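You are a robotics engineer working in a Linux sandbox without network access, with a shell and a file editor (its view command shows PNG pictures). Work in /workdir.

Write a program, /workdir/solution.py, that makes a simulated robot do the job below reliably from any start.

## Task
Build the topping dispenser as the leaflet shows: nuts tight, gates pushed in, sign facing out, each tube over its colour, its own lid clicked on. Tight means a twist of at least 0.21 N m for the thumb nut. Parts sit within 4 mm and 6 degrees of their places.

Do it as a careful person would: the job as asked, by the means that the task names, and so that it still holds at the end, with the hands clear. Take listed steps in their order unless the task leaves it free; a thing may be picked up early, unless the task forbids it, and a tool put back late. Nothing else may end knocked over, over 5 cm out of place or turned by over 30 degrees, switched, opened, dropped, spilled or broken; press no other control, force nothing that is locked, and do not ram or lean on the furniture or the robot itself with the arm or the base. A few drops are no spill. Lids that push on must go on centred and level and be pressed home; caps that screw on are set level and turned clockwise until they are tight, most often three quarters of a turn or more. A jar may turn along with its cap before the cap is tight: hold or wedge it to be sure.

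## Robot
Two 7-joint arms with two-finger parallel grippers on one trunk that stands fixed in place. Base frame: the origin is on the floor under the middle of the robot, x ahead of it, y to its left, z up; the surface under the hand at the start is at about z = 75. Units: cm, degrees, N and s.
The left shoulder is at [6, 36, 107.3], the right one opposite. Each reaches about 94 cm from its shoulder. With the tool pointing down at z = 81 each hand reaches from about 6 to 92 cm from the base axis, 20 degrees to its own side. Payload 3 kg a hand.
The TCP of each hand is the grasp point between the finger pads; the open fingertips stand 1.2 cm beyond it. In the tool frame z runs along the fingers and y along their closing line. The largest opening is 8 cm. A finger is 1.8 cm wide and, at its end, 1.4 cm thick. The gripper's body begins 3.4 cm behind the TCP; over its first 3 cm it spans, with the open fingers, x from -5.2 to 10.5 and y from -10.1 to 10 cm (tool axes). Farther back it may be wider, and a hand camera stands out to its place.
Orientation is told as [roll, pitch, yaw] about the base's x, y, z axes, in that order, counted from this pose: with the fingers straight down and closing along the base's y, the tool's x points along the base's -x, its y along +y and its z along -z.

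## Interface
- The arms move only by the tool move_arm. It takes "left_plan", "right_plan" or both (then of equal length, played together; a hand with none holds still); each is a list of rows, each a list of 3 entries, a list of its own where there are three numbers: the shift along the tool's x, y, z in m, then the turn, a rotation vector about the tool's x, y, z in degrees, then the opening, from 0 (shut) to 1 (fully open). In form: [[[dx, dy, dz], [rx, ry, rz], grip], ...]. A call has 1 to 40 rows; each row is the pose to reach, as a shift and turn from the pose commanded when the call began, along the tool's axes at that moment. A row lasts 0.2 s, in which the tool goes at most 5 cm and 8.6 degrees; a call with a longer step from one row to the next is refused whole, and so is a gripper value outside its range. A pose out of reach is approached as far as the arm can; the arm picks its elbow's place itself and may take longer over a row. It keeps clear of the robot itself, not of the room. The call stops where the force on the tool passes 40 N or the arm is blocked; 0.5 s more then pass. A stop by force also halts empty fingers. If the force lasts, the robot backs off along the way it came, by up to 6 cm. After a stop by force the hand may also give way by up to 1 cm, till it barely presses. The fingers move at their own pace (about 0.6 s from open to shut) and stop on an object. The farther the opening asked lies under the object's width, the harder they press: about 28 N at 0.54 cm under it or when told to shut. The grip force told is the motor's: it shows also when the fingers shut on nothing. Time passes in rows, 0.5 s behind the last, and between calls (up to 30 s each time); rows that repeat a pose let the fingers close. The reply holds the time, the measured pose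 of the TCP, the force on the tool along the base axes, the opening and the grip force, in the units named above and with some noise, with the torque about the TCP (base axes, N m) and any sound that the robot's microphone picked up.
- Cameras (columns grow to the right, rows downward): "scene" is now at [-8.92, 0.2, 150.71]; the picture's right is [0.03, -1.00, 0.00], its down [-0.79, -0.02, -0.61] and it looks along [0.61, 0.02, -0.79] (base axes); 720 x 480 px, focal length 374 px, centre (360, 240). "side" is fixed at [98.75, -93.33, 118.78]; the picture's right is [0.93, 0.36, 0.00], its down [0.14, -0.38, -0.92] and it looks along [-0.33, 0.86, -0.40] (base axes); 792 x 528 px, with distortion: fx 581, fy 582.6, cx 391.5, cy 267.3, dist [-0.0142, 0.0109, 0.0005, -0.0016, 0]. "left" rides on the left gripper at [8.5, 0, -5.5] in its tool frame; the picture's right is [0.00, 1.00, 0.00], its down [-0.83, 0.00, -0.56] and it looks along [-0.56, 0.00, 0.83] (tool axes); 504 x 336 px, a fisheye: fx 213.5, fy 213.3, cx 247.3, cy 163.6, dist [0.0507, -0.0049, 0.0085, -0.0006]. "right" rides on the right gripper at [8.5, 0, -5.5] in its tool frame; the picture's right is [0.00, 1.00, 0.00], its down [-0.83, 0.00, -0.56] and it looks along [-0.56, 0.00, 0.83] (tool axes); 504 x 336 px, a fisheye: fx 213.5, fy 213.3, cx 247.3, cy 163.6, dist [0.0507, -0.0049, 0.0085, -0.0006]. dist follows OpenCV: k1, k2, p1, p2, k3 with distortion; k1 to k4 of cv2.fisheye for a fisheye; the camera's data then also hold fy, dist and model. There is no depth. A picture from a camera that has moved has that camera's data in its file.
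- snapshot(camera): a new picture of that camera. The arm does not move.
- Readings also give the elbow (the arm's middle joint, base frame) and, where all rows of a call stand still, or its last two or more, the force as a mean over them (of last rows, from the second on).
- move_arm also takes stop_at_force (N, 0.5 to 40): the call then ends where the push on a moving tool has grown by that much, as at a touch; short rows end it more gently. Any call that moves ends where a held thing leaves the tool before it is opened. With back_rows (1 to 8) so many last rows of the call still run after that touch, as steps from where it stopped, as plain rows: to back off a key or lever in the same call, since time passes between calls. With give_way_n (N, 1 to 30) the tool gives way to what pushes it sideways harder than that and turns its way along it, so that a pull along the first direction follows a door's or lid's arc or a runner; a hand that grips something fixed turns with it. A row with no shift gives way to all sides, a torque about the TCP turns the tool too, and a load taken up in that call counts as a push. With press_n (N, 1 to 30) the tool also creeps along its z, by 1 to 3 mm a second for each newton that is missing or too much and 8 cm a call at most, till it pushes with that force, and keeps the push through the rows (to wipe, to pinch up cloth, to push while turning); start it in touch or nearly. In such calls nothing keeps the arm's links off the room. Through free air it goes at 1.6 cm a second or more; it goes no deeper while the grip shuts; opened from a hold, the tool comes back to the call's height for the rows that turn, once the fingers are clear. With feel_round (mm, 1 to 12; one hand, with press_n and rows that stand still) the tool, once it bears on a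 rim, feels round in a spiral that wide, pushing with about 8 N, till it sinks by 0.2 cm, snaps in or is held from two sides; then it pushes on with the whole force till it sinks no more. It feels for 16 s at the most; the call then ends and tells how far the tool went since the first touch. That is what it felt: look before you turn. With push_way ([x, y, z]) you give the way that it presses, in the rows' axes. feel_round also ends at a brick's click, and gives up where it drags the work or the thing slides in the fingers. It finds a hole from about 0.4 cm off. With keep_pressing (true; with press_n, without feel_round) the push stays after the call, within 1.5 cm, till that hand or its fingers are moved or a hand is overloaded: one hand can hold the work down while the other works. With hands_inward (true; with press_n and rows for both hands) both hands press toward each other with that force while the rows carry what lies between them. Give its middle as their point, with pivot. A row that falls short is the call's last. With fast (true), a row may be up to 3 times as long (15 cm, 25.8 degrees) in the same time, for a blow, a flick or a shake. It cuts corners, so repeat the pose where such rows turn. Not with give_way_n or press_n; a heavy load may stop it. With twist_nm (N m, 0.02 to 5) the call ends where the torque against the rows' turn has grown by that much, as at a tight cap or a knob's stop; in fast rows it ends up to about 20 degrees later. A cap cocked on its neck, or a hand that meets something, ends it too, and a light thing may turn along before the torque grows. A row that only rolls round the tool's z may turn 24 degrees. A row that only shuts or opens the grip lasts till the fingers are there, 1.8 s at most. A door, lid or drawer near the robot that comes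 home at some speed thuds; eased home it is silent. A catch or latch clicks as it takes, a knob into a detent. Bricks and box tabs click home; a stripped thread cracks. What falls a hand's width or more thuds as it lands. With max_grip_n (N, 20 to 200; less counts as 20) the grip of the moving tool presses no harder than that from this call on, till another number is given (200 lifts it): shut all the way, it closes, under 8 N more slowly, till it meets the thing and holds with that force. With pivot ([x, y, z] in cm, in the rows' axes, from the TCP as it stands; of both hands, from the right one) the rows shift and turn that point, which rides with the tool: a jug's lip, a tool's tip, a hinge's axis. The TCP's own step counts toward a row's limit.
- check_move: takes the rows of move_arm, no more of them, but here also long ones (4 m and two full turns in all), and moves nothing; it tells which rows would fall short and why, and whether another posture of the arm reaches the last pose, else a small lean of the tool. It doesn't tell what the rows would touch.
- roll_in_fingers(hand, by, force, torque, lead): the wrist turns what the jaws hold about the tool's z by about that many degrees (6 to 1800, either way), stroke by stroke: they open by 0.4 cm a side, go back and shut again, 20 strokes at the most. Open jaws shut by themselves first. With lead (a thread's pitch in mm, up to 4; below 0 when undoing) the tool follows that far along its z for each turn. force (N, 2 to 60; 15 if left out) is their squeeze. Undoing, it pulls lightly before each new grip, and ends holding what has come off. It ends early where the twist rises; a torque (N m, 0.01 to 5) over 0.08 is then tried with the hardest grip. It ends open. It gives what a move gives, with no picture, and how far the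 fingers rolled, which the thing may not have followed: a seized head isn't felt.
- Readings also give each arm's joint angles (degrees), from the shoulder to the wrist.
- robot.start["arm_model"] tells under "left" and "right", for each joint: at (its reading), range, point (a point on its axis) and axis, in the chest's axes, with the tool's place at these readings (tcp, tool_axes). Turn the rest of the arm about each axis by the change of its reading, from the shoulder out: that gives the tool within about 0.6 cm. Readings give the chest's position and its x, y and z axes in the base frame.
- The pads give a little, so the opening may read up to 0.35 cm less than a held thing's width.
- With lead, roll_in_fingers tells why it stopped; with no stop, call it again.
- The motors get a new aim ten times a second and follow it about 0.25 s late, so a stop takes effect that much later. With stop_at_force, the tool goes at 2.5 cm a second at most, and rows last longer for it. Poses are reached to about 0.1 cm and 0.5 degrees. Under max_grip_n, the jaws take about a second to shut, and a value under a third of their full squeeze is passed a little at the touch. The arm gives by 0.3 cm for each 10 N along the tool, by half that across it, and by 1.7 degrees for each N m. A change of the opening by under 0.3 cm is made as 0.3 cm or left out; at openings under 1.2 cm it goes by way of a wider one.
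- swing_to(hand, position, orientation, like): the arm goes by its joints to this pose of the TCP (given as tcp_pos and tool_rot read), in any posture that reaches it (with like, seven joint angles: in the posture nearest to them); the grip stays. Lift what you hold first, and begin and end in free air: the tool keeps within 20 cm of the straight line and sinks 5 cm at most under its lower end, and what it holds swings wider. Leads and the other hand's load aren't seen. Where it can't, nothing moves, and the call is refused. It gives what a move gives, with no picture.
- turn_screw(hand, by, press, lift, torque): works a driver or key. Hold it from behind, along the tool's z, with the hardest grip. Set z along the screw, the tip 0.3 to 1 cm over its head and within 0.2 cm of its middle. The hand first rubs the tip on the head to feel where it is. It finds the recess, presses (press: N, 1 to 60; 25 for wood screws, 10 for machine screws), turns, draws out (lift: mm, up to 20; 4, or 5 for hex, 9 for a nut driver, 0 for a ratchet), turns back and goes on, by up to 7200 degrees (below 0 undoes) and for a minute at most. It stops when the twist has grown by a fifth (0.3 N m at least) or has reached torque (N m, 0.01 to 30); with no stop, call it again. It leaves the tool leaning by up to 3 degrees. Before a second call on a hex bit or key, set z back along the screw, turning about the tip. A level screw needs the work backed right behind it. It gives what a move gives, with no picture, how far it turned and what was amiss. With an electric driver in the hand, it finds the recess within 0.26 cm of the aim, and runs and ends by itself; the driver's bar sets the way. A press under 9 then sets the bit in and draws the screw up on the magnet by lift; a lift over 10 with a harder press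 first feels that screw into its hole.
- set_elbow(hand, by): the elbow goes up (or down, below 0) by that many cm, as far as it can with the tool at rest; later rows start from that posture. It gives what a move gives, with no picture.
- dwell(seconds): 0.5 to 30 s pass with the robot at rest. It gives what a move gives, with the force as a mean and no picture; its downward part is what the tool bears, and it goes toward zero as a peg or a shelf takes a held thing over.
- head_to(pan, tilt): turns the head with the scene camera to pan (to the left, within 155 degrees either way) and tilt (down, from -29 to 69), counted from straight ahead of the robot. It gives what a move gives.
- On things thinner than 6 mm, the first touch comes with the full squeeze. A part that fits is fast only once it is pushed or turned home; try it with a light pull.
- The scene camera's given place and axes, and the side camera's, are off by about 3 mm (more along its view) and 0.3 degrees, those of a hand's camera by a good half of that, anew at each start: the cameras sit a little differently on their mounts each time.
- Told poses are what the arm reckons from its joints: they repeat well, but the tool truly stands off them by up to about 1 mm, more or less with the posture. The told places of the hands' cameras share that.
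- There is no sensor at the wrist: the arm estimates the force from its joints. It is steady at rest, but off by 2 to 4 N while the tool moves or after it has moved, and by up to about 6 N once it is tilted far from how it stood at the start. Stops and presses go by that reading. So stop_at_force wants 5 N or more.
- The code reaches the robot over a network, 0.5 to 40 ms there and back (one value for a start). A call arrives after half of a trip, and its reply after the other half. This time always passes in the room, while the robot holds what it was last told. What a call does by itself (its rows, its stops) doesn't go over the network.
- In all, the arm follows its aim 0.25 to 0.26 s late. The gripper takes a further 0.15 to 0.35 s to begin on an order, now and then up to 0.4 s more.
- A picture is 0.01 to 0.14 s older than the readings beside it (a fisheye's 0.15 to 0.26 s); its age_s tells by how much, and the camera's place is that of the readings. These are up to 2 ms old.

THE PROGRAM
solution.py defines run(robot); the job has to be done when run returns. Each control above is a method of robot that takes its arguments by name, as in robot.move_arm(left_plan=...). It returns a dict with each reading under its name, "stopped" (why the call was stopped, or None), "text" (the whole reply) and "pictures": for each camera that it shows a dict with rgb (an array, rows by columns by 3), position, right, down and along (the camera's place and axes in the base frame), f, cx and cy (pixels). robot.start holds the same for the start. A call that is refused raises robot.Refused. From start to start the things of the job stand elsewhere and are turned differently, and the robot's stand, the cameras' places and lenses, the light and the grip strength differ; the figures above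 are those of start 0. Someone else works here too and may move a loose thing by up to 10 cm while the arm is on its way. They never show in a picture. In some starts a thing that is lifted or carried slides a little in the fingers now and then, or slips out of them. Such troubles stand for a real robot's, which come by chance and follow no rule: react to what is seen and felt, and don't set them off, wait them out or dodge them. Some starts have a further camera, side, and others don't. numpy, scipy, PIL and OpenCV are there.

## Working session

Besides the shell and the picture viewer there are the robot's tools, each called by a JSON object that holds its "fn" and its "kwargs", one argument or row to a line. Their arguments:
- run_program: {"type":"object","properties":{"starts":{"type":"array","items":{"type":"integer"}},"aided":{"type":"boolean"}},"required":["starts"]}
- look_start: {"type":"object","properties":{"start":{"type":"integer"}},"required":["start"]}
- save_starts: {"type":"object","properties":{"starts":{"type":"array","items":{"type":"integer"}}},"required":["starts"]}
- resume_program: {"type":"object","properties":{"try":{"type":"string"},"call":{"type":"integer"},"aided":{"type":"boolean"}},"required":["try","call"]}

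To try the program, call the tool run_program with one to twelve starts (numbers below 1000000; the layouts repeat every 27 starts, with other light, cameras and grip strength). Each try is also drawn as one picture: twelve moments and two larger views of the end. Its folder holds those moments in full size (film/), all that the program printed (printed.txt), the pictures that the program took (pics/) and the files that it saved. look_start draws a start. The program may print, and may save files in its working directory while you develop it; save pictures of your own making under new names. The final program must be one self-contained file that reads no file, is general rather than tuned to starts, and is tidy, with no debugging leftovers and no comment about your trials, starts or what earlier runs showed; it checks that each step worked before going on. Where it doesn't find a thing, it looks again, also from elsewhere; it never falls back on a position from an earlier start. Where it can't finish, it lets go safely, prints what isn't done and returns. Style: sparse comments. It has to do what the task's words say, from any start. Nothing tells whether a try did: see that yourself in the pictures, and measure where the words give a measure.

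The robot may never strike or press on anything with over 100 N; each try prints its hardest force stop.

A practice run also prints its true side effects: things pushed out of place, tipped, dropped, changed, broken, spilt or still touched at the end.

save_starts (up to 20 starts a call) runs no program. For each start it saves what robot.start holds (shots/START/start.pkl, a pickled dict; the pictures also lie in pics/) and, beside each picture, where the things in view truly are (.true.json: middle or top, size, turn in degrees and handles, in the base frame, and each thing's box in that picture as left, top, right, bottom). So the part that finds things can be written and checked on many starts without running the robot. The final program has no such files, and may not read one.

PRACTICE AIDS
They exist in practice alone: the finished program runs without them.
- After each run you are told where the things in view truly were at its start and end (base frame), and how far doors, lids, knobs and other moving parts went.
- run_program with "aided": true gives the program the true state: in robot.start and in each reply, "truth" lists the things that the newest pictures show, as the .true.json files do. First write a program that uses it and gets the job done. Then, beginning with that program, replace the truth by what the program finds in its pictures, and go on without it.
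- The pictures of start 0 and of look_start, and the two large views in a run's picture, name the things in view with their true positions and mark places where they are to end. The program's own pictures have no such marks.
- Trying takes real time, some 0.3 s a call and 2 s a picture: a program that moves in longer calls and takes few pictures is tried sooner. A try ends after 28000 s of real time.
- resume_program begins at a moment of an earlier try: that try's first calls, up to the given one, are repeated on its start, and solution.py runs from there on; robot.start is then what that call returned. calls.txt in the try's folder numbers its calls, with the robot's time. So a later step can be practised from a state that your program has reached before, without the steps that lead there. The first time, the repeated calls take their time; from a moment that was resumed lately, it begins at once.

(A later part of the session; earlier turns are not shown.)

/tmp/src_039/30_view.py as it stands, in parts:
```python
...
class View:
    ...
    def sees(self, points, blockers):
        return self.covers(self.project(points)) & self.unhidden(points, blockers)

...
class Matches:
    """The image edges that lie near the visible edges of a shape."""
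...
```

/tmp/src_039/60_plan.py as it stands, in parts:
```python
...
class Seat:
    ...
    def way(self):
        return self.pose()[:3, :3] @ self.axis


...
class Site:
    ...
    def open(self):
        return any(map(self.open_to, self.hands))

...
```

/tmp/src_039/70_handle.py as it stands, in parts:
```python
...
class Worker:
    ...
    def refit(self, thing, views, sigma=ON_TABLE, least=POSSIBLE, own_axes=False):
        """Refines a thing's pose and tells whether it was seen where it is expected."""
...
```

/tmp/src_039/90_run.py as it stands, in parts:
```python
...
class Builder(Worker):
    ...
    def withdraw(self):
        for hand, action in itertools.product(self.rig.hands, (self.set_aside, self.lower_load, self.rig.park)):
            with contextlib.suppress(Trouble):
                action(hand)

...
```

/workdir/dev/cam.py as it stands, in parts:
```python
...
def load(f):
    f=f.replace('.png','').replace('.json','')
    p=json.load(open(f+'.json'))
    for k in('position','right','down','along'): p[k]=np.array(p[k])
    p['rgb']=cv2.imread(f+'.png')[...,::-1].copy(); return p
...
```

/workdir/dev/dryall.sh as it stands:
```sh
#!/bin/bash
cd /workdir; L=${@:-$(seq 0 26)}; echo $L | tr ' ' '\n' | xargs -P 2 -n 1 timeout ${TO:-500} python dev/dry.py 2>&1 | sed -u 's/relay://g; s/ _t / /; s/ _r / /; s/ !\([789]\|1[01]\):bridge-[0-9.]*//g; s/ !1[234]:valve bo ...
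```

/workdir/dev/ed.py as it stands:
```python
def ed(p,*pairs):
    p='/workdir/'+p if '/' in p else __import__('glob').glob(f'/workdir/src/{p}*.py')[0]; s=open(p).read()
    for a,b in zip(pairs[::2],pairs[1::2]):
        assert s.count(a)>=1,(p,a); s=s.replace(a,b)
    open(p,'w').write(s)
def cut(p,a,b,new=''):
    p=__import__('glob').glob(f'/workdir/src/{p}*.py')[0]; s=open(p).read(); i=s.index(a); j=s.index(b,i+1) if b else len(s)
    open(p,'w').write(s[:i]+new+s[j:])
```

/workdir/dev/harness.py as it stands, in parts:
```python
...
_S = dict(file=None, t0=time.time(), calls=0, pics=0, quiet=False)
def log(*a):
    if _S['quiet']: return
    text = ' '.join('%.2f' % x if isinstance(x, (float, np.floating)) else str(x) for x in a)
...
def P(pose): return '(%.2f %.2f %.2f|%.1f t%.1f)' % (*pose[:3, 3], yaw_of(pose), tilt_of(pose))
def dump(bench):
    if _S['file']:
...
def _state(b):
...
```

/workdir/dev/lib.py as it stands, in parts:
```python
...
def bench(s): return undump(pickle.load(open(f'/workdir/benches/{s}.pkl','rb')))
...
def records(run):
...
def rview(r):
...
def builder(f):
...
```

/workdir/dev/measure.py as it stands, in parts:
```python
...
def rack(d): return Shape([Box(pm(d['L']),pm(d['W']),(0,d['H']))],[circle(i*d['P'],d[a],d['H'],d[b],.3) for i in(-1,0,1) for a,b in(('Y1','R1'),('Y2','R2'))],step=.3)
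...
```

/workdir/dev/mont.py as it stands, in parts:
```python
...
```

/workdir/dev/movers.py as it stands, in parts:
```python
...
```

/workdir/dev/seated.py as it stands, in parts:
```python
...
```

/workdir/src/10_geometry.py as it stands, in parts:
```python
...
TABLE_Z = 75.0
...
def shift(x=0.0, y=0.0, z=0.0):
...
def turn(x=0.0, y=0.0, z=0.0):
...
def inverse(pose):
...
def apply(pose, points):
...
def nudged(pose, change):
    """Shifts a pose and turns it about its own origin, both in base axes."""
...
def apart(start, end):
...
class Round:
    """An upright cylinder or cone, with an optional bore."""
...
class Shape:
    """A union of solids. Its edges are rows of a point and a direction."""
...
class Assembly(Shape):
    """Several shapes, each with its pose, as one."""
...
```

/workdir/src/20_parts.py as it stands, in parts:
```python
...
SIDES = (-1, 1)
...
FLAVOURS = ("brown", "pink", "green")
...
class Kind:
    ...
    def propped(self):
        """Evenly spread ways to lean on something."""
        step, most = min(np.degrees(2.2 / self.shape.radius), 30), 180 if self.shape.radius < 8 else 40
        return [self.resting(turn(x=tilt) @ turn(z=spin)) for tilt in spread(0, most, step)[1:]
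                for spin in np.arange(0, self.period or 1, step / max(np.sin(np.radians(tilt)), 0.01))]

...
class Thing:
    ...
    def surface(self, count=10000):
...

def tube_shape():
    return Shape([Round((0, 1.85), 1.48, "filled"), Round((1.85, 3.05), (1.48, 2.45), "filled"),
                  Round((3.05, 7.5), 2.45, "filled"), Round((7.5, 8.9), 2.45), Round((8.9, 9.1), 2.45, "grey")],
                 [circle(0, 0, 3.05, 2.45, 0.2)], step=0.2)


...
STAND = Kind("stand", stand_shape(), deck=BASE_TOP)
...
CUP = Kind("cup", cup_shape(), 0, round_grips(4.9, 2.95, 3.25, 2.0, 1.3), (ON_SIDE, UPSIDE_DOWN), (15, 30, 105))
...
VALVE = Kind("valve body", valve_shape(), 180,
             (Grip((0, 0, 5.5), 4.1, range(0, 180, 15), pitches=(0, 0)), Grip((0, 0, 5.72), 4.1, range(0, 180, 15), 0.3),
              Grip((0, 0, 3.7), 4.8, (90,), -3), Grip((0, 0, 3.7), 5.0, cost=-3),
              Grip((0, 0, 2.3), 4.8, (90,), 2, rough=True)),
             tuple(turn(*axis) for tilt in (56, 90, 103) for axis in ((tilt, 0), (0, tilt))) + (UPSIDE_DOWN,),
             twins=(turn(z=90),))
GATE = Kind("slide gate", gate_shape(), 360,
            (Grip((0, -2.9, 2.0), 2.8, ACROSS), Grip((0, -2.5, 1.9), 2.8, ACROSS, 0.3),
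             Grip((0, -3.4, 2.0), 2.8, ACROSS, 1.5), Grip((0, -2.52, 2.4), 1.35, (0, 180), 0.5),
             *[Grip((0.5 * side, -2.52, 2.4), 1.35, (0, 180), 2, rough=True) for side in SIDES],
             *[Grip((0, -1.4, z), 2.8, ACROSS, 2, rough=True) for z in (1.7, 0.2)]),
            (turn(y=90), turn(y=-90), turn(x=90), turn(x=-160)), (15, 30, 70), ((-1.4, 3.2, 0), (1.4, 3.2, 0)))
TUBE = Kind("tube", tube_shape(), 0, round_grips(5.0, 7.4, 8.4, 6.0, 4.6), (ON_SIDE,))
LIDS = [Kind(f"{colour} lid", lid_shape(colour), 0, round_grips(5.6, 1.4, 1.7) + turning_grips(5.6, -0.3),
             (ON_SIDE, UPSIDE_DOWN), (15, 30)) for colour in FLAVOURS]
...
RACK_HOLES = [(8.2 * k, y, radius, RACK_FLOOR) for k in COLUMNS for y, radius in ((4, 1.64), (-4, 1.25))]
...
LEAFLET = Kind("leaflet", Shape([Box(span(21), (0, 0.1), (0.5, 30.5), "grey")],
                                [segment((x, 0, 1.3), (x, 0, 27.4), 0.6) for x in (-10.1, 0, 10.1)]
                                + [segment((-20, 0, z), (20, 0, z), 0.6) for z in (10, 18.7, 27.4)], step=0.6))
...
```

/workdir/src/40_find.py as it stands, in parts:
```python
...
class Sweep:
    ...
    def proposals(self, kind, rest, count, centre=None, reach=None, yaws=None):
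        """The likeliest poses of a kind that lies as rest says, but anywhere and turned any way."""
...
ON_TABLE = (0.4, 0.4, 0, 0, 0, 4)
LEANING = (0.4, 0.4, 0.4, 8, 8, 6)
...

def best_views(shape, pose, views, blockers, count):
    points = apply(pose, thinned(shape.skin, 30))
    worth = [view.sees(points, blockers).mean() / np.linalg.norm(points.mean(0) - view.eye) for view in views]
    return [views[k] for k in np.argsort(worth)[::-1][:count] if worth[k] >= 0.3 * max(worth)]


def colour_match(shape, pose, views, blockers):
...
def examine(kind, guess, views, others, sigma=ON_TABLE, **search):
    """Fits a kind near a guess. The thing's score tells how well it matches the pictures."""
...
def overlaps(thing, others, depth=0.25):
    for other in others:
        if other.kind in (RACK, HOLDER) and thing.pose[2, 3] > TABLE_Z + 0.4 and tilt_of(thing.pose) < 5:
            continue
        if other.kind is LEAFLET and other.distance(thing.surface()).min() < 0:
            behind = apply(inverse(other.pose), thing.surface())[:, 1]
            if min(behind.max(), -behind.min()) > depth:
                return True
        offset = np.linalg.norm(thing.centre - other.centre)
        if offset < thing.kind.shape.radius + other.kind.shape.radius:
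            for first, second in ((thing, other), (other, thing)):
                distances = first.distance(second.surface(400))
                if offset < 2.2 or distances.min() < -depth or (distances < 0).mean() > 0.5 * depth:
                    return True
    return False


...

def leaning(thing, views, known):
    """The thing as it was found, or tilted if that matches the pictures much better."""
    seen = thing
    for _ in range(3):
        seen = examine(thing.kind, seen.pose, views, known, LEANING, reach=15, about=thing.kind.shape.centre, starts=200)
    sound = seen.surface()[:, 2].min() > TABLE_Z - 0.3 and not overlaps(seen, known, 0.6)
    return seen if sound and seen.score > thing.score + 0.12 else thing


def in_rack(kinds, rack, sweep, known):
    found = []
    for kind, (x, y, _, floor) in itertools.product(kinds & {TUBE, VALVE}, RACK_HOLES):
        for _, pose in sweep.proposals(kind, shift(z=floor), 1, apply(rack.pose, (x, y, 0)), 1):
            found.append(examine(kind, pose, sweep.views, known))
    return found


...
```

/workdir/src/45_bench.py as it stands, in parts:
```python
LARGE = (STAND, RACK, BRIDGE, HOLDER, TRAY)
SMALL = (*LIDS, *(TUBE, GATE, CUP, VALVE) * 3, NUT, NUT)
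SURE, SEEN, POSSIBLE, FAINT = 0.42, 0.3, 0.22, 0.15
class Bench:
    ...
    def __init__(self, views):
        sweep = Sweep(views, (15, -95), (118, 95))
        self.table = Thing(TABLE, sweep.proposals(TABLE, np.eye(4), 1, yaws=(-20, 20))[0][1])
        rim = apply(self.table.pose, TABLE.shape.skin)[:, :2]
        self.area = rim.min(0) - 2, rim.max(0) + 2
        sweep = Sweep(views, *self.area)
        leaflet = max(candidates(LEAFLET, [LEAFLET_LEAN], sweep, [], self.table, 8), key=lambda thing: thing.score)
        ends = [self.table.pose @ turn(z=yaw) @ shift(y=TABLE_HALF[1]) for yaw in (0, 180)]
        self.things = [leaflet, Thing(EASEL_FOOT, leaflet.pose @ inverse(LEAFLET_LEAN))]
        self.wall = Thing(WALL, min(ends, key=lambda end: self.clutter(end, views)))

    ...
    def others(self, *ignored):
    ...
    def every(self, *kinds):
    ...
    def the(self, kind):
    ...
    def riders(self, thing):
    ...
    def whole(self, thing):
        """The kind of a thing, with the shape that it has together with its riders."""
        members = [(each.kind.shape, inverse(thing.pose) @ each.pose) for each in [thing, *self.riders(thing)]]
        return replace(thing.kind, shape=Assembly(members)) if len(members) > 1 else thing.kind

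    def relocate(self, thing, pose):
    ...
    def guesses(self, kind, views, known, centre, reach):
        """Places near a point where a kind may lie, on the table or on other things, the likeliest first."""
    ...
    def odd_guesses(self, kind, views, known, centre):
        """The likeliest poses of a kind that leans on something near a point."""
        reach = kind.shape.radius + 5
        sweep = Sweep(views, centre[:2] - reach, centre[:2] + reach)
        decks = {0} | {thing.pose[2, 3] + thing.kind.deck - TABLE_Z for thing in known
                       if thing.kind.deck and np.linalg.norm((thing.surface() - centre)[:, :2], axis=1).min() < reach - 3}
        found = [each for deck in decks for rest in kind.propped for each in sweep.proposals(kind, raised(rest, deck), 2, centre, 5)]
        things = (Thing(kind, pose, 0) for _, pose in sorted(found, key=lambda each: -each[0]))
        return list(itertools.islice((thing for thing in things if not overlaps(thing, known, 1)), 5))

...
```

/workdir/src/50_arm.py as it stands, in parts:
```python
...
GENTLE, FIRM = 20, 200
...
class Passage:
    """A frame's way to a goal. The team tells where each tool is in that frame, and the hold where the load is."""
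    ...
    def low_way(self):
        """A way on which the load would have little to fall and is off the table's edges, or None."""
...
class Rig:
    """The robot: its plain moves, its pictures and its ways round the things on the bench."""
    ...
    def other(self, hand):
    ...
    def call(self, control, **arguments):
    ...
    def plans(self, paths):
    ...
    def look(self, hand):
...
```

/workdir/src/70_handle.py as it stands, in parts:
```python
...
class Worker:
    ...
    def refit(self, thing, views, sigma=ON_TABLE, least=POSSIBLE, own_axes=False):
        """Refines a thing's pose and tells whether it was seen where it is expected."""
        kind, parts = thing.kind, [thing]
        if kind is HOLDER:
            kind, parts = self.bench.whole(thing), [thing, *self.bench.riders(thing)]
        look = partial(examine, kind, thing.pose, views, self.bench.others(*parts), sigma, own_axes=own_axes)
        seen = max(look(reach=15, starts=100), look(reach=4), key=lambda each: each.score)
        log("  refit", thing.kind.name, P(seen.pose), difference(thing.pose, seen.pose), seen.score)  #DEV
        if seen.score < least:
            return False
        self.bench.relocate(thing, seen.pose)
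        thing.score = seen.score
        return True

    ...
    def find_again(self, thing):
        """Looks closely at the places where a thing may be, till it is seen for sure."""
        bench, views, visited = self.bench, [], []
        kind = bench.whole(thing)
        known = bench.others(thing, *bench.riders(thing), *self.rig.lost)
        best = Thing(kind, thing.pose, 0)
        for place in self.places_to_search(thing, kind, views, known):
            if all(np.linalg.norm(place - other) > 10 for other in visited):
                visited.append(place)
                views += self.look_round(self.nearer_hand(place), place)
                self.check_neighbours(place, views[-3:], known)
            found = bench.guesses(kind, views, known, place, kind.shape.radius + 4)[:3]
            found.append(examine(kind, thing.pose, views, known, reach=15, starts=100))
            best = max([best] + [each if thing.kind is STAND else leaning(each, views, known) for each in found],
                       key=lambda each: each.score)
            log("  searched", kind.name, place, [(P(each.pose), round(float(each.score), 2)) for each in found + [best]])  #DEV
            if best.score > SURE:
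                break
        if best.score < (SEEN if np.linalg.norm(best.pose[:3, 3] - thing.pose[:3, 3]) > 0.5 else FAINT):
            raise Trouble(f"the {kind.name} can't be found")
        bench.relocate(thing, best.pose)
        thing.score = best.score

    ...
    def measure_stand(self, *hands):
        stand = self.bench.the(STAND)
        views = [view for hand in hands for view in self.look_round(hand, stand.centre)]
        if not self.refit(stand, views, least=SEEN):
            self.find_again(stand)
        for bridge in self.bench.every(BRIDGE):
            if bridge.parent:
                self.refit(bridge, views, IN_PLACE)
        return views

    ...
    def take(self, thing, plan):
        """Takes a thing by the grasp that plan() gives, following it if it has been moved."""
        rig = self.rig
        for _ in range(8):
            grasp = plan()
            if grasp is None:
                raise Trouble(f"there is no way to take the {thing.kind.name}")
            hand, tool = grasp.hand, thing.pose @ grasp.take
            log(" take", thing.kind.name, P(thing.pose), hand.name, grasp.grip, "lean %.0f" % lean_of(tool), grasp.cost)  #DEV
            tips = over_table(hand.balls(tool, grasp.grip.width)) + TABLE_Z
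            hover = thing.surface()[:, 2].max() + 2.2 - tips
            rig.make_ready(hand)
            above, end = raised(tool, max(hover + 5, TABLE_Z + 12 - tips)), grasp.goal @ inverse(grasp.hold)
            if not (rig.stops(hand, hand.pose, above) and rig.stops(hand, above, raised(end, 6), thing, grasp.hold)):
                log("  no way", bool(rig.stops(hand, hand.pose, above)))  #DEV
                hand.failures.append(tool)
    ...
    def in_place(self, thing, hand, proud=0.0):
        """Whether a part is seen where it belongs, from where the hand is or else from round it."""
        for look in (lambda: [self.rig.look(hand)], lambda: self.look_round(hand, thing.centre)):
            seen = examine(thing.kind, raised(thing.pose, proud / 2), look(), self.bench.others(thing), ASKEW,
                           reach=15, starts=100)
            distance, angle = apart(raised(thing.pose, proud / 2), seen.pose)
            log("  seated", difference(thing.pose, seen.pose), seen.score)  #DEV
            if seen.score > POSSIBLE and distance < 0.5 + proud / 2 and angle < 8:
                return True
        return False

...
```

```bash
cd /workdir && cat > /tmp/e.py <<'E'
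exec(open('/workdir/dev/ed.py').read())
ed('20','''def tube_shape():
    return Shape([Round((0, 1.85), 1.48, "filled"), Round((1.85, 3.05), (1.48, 2.45), "filled"),
                  Round((3.05, 7.5), 2.45, "filled"),''','''def tube_shape(spout="filled", filling="filled"):
    return Shape([Round((0, 1.85), 1.48, spout), Round((1.85, 3.05), (1.48, 2.45), spout),
                  Round((3.05, 7.5), 2.45, filling),''','''LIDS = [Kind(''','''TUBE_SHAPES = {flavour: tube_shape(flavour, "black" if flavour == "brown" else flavour) for flavour in FLAVOURS}
LIDS = [Kind(''')
ed('45','''        """The kind of a thing, with the shape that it has together with its riders."""
        members = [(each.kind.shape, inverse(thing.pose) @ each.pose) for each in [thing, *self.riders(thing)]]
        return replace(thing.kind, shape=Assembly(members)) if len(members) > 1 else thing.kind
''','''        """The kind of a thing, with its own colours and the shape that it has together with its riders."""
        if thing.flavour:
            return replace(thing.kind, shape=TUBE_SHAPES[thing.flavour])
        members = [(each.kind.shape, inverse(thing.pose) @ each.pose) for each in [thing, *self.riders(thing)]]
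        return replace(thing.kind, shape=Assembly(members)) if len(members) > 1 else thing.kind
''')
ed('40','''    for kind, (x, y, _, floor) in itertools.product(kinds & {TUBE, VALVE}, RACK_HOLES):
        for _, pose in sweep.proposals(kind, shift(z=floor), 1, apply(rack.pose, (x, y, 0)), 1):
            found.append(examine(kind, pose, sweep.views, known))
''','''    for kind, (x, y, _, floor) in itertools.product(kinds, RACK_HOLES):
        if kind.name in (TUBE.name, VALVE.name):
            for _, pose in sweep.proposals(kind, shift(z=floor), 1, apply(rack.pose, (x, y, 0)), 1):
                found.append(examine(kind, pose, sweep.views, known))
''')
E
python /tmp/e.py; cat > /tmp/t.py <<'E'
exec(open('/workdir/dev/lib.py').read())
R=records('039_start127'); V=[rview(R[c]) for c in (698,700,702)]; b=V[0][1]; views=[v for v,_ in V]
t=min(b.every(TUBE),key=lambda t:np.linalg.norm(t.centre-(50.5,24.8,79))); known=b.others(t); K=b.whole(t)
print([(P(g.pose),g.centre,round(g.score,2)) for g in b.guesses(K,views,known,t.centre,28)[:3]])
for place in ((43.83,31.63,77.45),):
    G=b.odd_guesses(K,views,known,np.array(place))
    for g in G:
        s=g
        for _ in range(3): s=examine(K,s.pose,views,known,LEANING,reach=15,about=TUBE.shape.centre,starts=200)
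        print(P(g.pose),P(s.pose),round(s.score,2),s.surface()[:,2].min(),[o.kind.name for o in known if overlaps(s,[o],.6)])
E
python /tmp/t.py
```

```text
[('(67.69 13.11 76.60|0.0 t0.0)', array([67.69, 13.11, 81.15]), np.float64(0.29)), ('(44.37 27.12 77.45|-173.1 t90.0)', array([43.82, 31.64, 77.45]), np.float64(0.28)), ('(30.67 13.17 77.95|72.8 t90.0)', array([35.02, 11.82, 77.95]), np.float64(0.26))]
(43.10 30.30 75.56|-87.3 t22.5) (43.66 30.37 75.28|-87.1 t29.5) 0.5 74.55971700407491 ['leaflet']
(43.45 30.30 76.06|-87.3 t22.5) (43.66 30.37 75.28|-87.1 t29.4) 0.5 74.56049260943554 ['leaflet']
(42.95 28.48 78.31|-173.7 t22.5) (42.30 29.69 77.35|-173.5 t9.4) 0.34 77.1134975917774 []
(43.25 29.18 84.34|173.0 t157.5) (42.66 29.53 84.27|168.4 t150.3) 0.26 75.15056155569796 ['rack']
(42.69 28.60 83.67|159.7 t135.0) (43.26 28.94 84.29|160.3 t146.5) 0.24 75.34481220944033 []
```

```bash
cd /workdir && cat > /tmp/t.py <<'E'
exec(open('/workdir/dev/lib.py').read())
R=records('039_start127'); V=[rview(R[c]) for c in (698,700,702)]; b=V[0][1]; views=[v for v,_ in V]
t=min(b.every(TUBE),key=lambda t:np.linalg.norm(t.centre-(50.5,24.8,79))); known=b.others(t); K=b.whole(t); bl=[(o.kind.shape,o.pose) for o in known]
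print(t.flavour)
for g in b.guesses(K,views,known,t.centre,28)[:6]:
    vs=best_views(K.shape,g.pose,views,bl,4)
    print(P(g.pose),round(g.score,2),colour_match(K.shape,g.pose,vs,bl),[round(v.sees(g.surface(100),bl).mean(),2) for v in vs],[round(Matches(v,K.shape,g.pose,4,bl).weight.sum(),1) for v in vs])
E
python /tmp/t.py
```

```text
pink
(67.69 13.11 76.60|0.0 t0.0) 0.29 0.6904762 [np.float64(0.29), np.float64(0.21)] [np.float64(19.2), np.float64(17.7)]
(44.37 27.12 77.45|-173.1 t90.0) 0.28 0.54050785 [np.float64(1.0), np.float64(1.0), np.float64(0.81)] [np.float64(87.0), np.float64(79.3), np.float64(61.9)]
(30.67 13.17 77.95|72.8 t90.0) 0.26 0.5 [np.float64(0.0), np.float64(0.03), np.float64(0.03)] [np.float64(0.0), np.float64(5.7), np.float64(8.9)]
(44.67 31.62 75.00|-0.0 t0.0) 0.25 0.5153187 [np.float64(1.0), np.float64(1.0), np.float64(1.0)] [np.float64(65.5), np.float64(65.6), np.float64(73.6)]
(66.05 1.70 79.05|159.8 t90.0) 0.19 0.6 [np.float64(0.02)] [np.float64(3.0)]
(61.80 13.57 77.00|0.0 t0.0) 0.17 0.19682842 [np.float64(0.6), np.float64(0.58), np.float64(0.44)] [np.float64(52.2), np.float64(39.0), np.float64(38.8)]
```

```bash
cd /workdir && cat > /tmp/e.py <<'E'
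exec(open('/workdir/dev/ed.py').read())
cut('40','def leaning(','def in_rack(','''def leaning(things, views, known):
    """The best pose near any of some guesses for a thing that may be tilted any way."""
    def climb(thing, jolt=np.zeros(6)):
        about = shift(*thing.kind.shape.centre)
        seen = examine(thing.kind, nudged(thing.pose @ about, jolt) @ inverse(about), views, known, LEANING,
                       reach=15, about=about[:3, 3], starts=200)
        unsound = seen.surface()[:, 2].min() < TABLE_Z - 0.3 or overlaps(seen, known, 0.6)
        return max(thing, replace(seen, score=seen.score * (0.7 if unsound else 1)), key=score_of)

    best = max((climb(climb(replace(thing, score=0))) for thing in things), key=score_of)
    for jolt in np.random.default_rng(0).normal(0, 1.2, (10, 6)) * LEANING:
        best = climb(best, jolt)
    return climb(best)


''')
ed('40','''def best_views(''','''def score_of(thing):
    return thing.score


def best_views(''')
ed('70','''            found = bench.guesses(kind, views, known, place, kind.shape.radius + 4)[:3]
            found.append(examine(kind, thing.pose, views, known, reach=15, starts=100))
            best = max([best] + [each if thing.kind is STAND else leaning(each, views, known) for each in found],
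                       key=lambda each: each.score)
''','''            found = bench.guesses(kind, views, known, place, kind.shape.radius + 4)[:3]
            found += [examine(kind, each.pose, views, known, reach=15, starts=100) for each in (thing, best)]
            best = max(found, key=score_of)
            if thing.kind is not STAND and best.score < 0.6:
                tilted = leaning(found + bench.odd_guesses(kind, views, known, found[0].centre), views, known)
                log("  tilted", P(tilted.pose), tilted.score)  #DEV
                best = tilted if tilted.score > best.score + 0.1 else best
''','key=lambda each: each.score','key=score_of')
ed('45','key=lambda thing: thing.score','key=score_of')
ed('70','''        look = partial(examine, kind, thing.pose, views, self.bench.others(*parts), sigma, own_axes=own_axes)
        seen = max(look(reach=15, starts=100), look(reach=4), key=score_of)
''','''        look = partial(examine, kind, views=views, others=self.bench.others(*parts), sigma=sigma, own_axes=own_axes)
        seen = max(look(thing.pose, reach=15, starts=100), look(thing.pose, reach=4), key=score_of)
        if sigma is ON_TABLE and apart(thing.pose, seen.pose)[0] > 0.5:
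            seen = max(seen, look(seen.pose, reach=15, starts=100), key=score_of)
''','''        if not self.refit(stand, views, least=SEEN):''','''        if not self.refit(stand, views, least=SURE):''',
'''and angle < 8:''','''and angle < (2.5 if thing.kind in LARGE else 8):''')
E
python /tmp/e.py; grep -n "key=lambda" src/*.py | grep score; cat > /tmp/t.py <<'E'
exec(open('/workdir/dev/lib.py').read())
R=records('039_start127'); V=[rview(R[c]) for c in (698,700,702)]; b=V[0][1]; views=[v for v,_ in V]
t=min(b.every(TUBE),key=lambda t:np.linalg.norm(t.centre-(50.5,24.8,79))); known=b.others(t); K=b.whole(t)
t0=time.time(); f=b.guesses(K,views,known,t.centre,9.2)[:3]; s=leaning(f+b.odd_guesses(K,views,known,f[0].centre),views,known); print(P(s.pose),s.score,time.time()-t0)
B=builder('039_start127/state_16'); t=[x for x in B.bench.every(TUBE) if x.flavour=='pink'][0]; t.pose=s.pose
_S['step']=16; pickle.dump(_state(B),open('/workdir/runs/dry/lean_16.pkl','wb'))
E
python /tmp/t.py; NOSAVE=1 LAST=16 ONCE=1 python dev/dry.py dry/lean_16 -v 2>&1 | sed -E 's/np.float64//g' | cut -c1-250 | tail -12
```

```text
src/40_find.py:176:    for thing in sorted(found, key=lambda thing: -thing.score):
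src/45_bench.py:110:        return sorted(found, key=lambda thing: -thing.score)
(43.96 30.36 76.20|-77.2 t30.8) 0.45224979470299626 5.19821310043335
STEP 16 tube
 take tube (43.96 30.36 76.20|-77.2 t30.8) left Grip(centre=(0.9, 0, 8.4), width=5.0, yaws=(0,), cost=5, play=1.6, pitches=(30, 60), rough=True, slant=(0, 0, 0)) lean 30 19.27
  gripped 5.00 0.1 [-0.5  1.1 -0.1] [ 0. -0.  0. -0. -0.  0.]
  carry [1, 3, 3, 3, 3, 3, 3, 3, 3, 3, 3, 0, 0, 0, 0] [1, 3, 3, 3, 3, 3, 3, 3, 3, 3, 3, 3, 3, 1, 0]
 take tube (72.43 35.24 75.00|-0.0 t0.0) left Grip(centre=(0, 0, 7.4), width=5.0, yaws=(0,), cost=0.0, play=1.6, pitches=(-180, 180), rough=False, slant=(0, 0, 0)) lean 0 0.36
  gripped 5.00 0.1 [-0.5  1.1 -0.1] [ 0.  0.  0. -0. -0. -0.]
  carry [0, 0, 0, 0, 0, 0, 0, 1, 4, 4, 7, 10, 14, 15, 15, 16, 18] [1, 4, 6, 7, 8, 10, 11, 12, 13, 14, 16, 17, 18, 18]
  short -0.30
  seated [0. 0. 0. 0. 0. 0.] 1.00
dry/lean_16 ok calls 31 rows 175 10s relay:16:tube 
```

```bash
cd /workdir && cat > /tmp/t.py <<'E'
exec(open('/workdir/dev/lib.py').read())
R=records('039_start127'); V=[rview(R[c]) for c in (698,700,702)]; b=V[0][1]; views=[v for v,_ in V]
t=min(b.every(TUBE),key=lambda t:np.linalg.norm(t.centre-(50.5,24.8,79))); t.pose=shift(44.77,29.92,75.81)@turn(z=-90.1)@turn(x=36.2)
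cases=[(t,views,b)]+[(min(b.every(k),key=lambda t:np.linalg.norm(t.centre-(50.5,24.8,79))),views,b) for k in (VALVE,CUP)]
R=records('039_start130'); V=[rview(R[c]) for c in (343,345,347)]; b=V[0][1]; views=[v for v,_ in V]
cases+=[(min(b.every(k),key=lambda t:np.linalg.norm(t.centre-(85,25,79))),views,b) for k in (VALVE,GATE,TUBE)]
ref=[examine(t.kind,t.pose,v,b.others(t),LEANING,reach=4,about=t.kind.shape.centre) for t,v,b in cases]; print([(r.kind.name,round(r.score,2)) for r in ref])
for name,stages in dict(old=[(1,15,200)]*2,wide=[(2,24,400),(1,15,200)],mid=[(1.5,18,400),(1,12,200)],many=[(1.5,18,1200),(1,12,200)]).items():
    rng=np.random.default_rng(1); t0=time.time(); res=[]
    for (t,v,b),r in zip(cases,ref):
        ok=0; ab=shift(*t.kind.shape.centre)
        for _ in range(10):
            p=nudged(r.pose@ab,rng.normal(0,1.2,6)*LEANING)@inverse(ab)
            for k,reach,n in stages: s=examine(t.kind,p,v,b.others(t),np.array(LEANING)*k,reach=reach,about=ab[:3,3],starts=n); p=s.pose
            ok+=np.linalg.norm(s.centre-r.centre)<.25 and s.pose[:3,2]@r.pose[:3,2]>.998
        res.append(int(ok))
    print(name,res,'%.2fs'%((time.time()-t0)/60))
E
python /tmp/t.py
```

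```text
[('tube', np.float64(0.58)), ('valve body', np.float64(0.71)), ('cup', np.float64(0.48)), ('valve body', np.float64(0.7)), ('slide gate', np.float64(0.6)), ('tube', np.float64(0.51))]
old [8, 10, 4, 9, 10, 10] 0.23s
wide [9, 10, 2, 9, 10, 10] 0.31s
mid [7, 10, 4, 9, 10, 10] 0.29s
many [7, 10, 3, 9, 10, 10] 0.55s
```

```bash
cd /workdir && cat > /tmp/e.py <<'E'
exec(open('/workdir/dev/ed.py').read())
cut('40','def leaning(','def in_rack(','''def leaning(things, views, known):
    """The best pose near any of some guesses for a thing that may be tilted any way."""
    kind, about = things[0].kind, shift(*things[0].kind.shape.centre)

    def refined(seen, jolt=np.zeros(6)):
        seen = Thing(kind, nudged(seen.pose @ about, jolt) @ inverse(about))
        for _ in range(2):
            seen = examine(kind, seen.pose, views, known, LEANING, reach=15, about=about[:3, 3], starts=200)
        unsound = seen.surface()[:, 2].min() < TABLE_Z - 0.3 or overlaps(seen, known, 0.6)
        return replace(seen, score=seen.score * (0.7 if unsound else 1))

    best = max(map(refined, things), key=score_of)
    for jolt in np.random.default_rng(SEED).normal(0, np.linspace(JOLT, 0, 16)[:, None] * LEANING):
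        best = max(best, refined(best, jolt), key=score_of)
    return best


''')
E
python /tmp/e.py; cat > /tmp/t.py <<'E'
exec(open('/workdir/dev/lib.py').read())
R=records('039_start127'); V=[rview(R[c]) for c in (698,700,702)]; b=V[0][1]; views=[v for v,_ in V]
t=min(b.every(TUBE),key=lambda t:np.linalg.norm(t.centre-(50.5,24.8,79))); known=b.others(t); K=b.whole(t)
f=b.guesses(K,views,known,t.centre,9.2)[:3]; f+=b.odd_guesses(K,views,known,f[0].centre)
for JOLT in (2,3,4):
    t0=time.time(); o=[]
    for SEED in range(5): o.append(round(float(leaning(f,views,known).score),2))
    print(JOLT,o,(time.time()-t0)/5)
E
python /tmp/t.py
```

```text
2 [0.39, 0.39, 0.39, 0.39, 0.39] 5.017221355438233
3 [0.39, 0.39, 0.39, 0.38, 0.39] 4.969980716705322
4 [0.39, 0.38, 0.39, 0.35, 0.39] 5.490610647201538
```

```bash
cd /workdir && cat > /tmp/e.py <<'E'
exec(open('/workdir/dev/ed.py').read())
ed('40','(0.7 if unsound else 1)','(0.8 if unsound else 1)')
ed('20','''        step, most = min(np.degrees(2.2 / self.shape.radius), 30), 180 if self.shape.radius < 8 else 40
''','''        step, most = (8, 40) if self.shape.radius > 6 else (30 if self.period else 12, 180)
''')
ed('45','known, 1)), 5))','known, 1)), 8))')
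E
python /tmp/e.py; sed -i 's/^for JOLT/print([P(x.pose) for x in f])\nfor JOLT/' /tmp/t.py; python /tmp/t.py
```

```text
['(44.69 31.72 75.00|0.0 t0.0)', '(44.63 27.92 77.45|-179.6 t90.0)', '(42.50 29.16 80.20|99.2 t90.0)', '(44.89 29.77 75.85|-93.9 t36.0)', '(44.89 29.77 76.35|-93.9 t36.0)', '(43.37 30.39 75.59|-87.3 t24.0)', '(43.37 30.39 76.09|-87.3 t24.0)', '(42.80 30.13 75.80|-100.6 t12.0)', '(43.85 30.52 75.30|-14.1 t12.0)', '(43.24 29.41 78.05|-160.4 t12.0)', '(42.77 28.46 78.34|-173.7 t24.0)']
2 [0.44, 0.45, 0.45, 0.45, 0.45] 6.121706581115722
3 [0.45, 0.44, 0.45, 0.44, 0.45] 6.293881130218506
4 [0.45, 0.44, 0.45, 0.45, 0.44] 5.788117599487305
```

```bash
cd /workdir && cat > /tmp/t2.py <<'E'
exec(open('/tmp/t.py').read().split('print(')[0]); JOLT,SEED=2,0
s=leaning(f,views,known); print(P(s.pose),s.score,s.surface()[:,2].min(),[o.kind.name for o in known if overlaps(s,[o],.6)])
s=examine(K,f[3].pose,views,known,LEANING,reach=15,about=K.shape.centre,starts=200);print(P(s.pose),s.score,s.surface()[:,2].min(),[o.kind.name for o in known if overlaps(s,[o],.6)])
y=apply(inverse(b.the(LEAFLET).pose),s.surface())[:,1]; print(y.min(),y.max())
E
python /tmp/t2.py
```

```text
(44.77 29.92 75.81|-91.0 t36.2) 0.44435303872377824 74.94900460357752 ['leaflet']
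(44.78 29.92 75.81|-93.1 t36.2) 0.54575787319028 74.94581461458935 ['leaflet']
-4.835127330511924 0.6842061065083271
```

```bash
cd /workdir && cat > /tmp/e.py <<'E'
exec(open('/workdir/dev/ed.py').read())
ed('40','''            behind = apply(inverse(other.pose), thing.surface())[:, 1]
            if min(behind.max(), -behind.min()) > depth:
''','''            x, y, _ = apply(inverse(other.pose), thing.surface()).T
            if all(((side * y > depth) & (np.abs(x) < 20)).any() for side in SIDES):
''','''default_rng(SEED).normal(0, np.linspace(JOLT, 0, 16)[:, None] * LEANING)''','''default_rng(0).normal(0, np.linspace(2.5, 0, 10)[:, None] * LEANING)''','(0.8 if unsound','(0.7 if unsound')
E
python /tmp/e.py; python /tmp/t2.py; cat dev/x_quick.py; cat build.py
```

```text
(43.77 30.12 76.02|-99.3 t27.3) 0.41462756653417937 75.3369386894068 []
(44.78 29.92 75.81|-93.1 t36.2) 0.5457579100169072 74.94581461458935 ['leaflet']
-4.835127330511924 0.6842061065083271

def _right(self):
    for thing in self.bench.loose:
        for _ in range(3):
            if tilt_of(thing.pose) > 20:
                self.make_room(thing)
                self.relay(thing, lambda: self.planner.stopover(thing))
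                self.confirm(thing, min(self.rig.hands, key=lambda h: apart(h.pose, thing.pose)[0]))
def _steps(self):
    yield "finding the parts", self.survey
    yield "stand", self.place_stand
    yield "righting", partial(_right, self)
    yield "sign", self.fit_sign
    yield "putting the sign's holder back", self.return_holder
Builder.steps = _steps
"""python build.py [final] [extra.py]: concatenates src/*.py; lines ending in #DEV are kept only in practice builds."""
import sys,glob,re
final='final' in sys.argv
text=''.join(open(f).read() for f in sorted(glob.glob('/workdir/src/[0-9]*.py')))
if final: text=''.join(l for l in text.splitlines(True) if not l.rstrip().endswith('#DEV'))
else:
    text='import os\nos.environ.update(OPENBLAS_NUM_THREADS="1", OMP_NUM_THREADS="1")\n'+text
    text+=open('/workdir/dev/harness.py').read()
    for f in sys.argv[1:]: text+='RESUME = pickle.loads(%r)\n'%open(f,'rb').read() if f.endswith('.pkl') else 'LAST = %s\n'%f if f.isdigit() else open(f).read()
compile(text,'solution.py','exec'); open('/workdir/solution.py','w').write(text); print(len(text.splitlines()),'lines')
```

```bash
cd /workdir && python - <<'E'
exec(open('/workdir/dev/ed.py').read())
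ed('40','(side * y > depth)','(side * y > 2 * depth)')
E
python /tmp/t2.py
```

```text
(44.78 29.92 75.81|-88.0 t36.2) 0.5578615333280843 74.94413638593403 []
(44.78 29.92 75.81|-93.1 t36.2) 0.5442983931460366 74.9460492343112 []
-4.83556665776031 0.6840655134060825
```

```bash
cd /workdir && python - <<'E'
exec(open('/workdir/dev/ed.py').read())
ed('70','''            if grasp is None:
                raise''','''            if grasp is None:
                rig.lost.append(thing)
                raise''')
E
cat > dev/x_drop.py <<'E'

# practice only: lets go of carried parts on purpose, to exercise the recovery
_play, _travel, _persist = Rig.play, Rig.travel, Builder.persist
_D = dict(done=[], armed=False, rng=None)
ATTEMPTS = 5
def _dtravel(self, hand, goal, opening=None):
    if _D['rng'] is None: _D['rng'] = np.random.default_rng(int(abs(self.robot.start['left_tcp_pos'][1] * 100) + hand.grey[0] * 1000) + globals().get('SALT', 0))
    if hand.load and hand.load not in _D['done'] and apart(hand.pose, goal)[0] > 8:
        _D['done'].append(hand.load); _D['armed'] = _D['rng'].random() < 0.7
    try: return _travel(self, hand, goal, opening)
    finally: _D['armed'] = False
def _dplay(self, paths, **o):
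    if _D['armed']:
        _D['armed'] = False; (hand, path), = paths.items(); k = int(_D['rng'].integers(0, min(max(len(path) - 3, 1), 11)))
        plan = self.plans({hand: path[:k + 5]})
        for row in plan[hand.name + '_plan'][k:]: row[2] = min((hand.gap + 1.5) / 8, 1.)
        self.call('move_arm', **plan); at = path[min(k + 1, len(path) - 1)] @ hand.hold
        log('DROP', hand.load.kind.name, k, P(at))
        return _play(self, {hand: [hand.pose] * 3}, max_grip_n=GENTLE)
    return _play(self, paths, **o)
def _dpersist(self, step):
    try: return _persist(self, step)
    except Exception as e:
        log('GAVEUP', e)
        for t in set(self.rig.lost):
            if t.kind in SMALL and t in self.bench.things: t.parent = self.bench.wall
        self.rig.lost.clear(); self.withdraw()
        if self.planner is None: raise
_fit = Builder.fit
def _dfit(self, kind, place, parent, *a, **o):
    if (parent is STAND or parent in self.fitted) and ((kind, place) in self.fitted or any(not t.parent for t in self.bench.every(kind))): _fit(self, kind, place, parent, *a, **o)
Rig.play, Rig.travel, Builder.persist, Builder.fit = _dplay, _dtravel, _dpersist, _dfit
E
python build.py dev/x_drop.py
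NOSAVE=1 TO=900 dev/dryall.sh 4 21
```

```text
2910 lines
21 ok calls 585 rows 3952 172s 1:gate t3/6 s3/6 5:cup 11:body 11:body 12:gate 14:gate 21:holder
4 ok calls 628 rows 4422 215s 1:holder 1:nut 1:cup 1:cup t46/71 s36/72 14:gate 17:tube 18:lid 20:lid 21:holder
```

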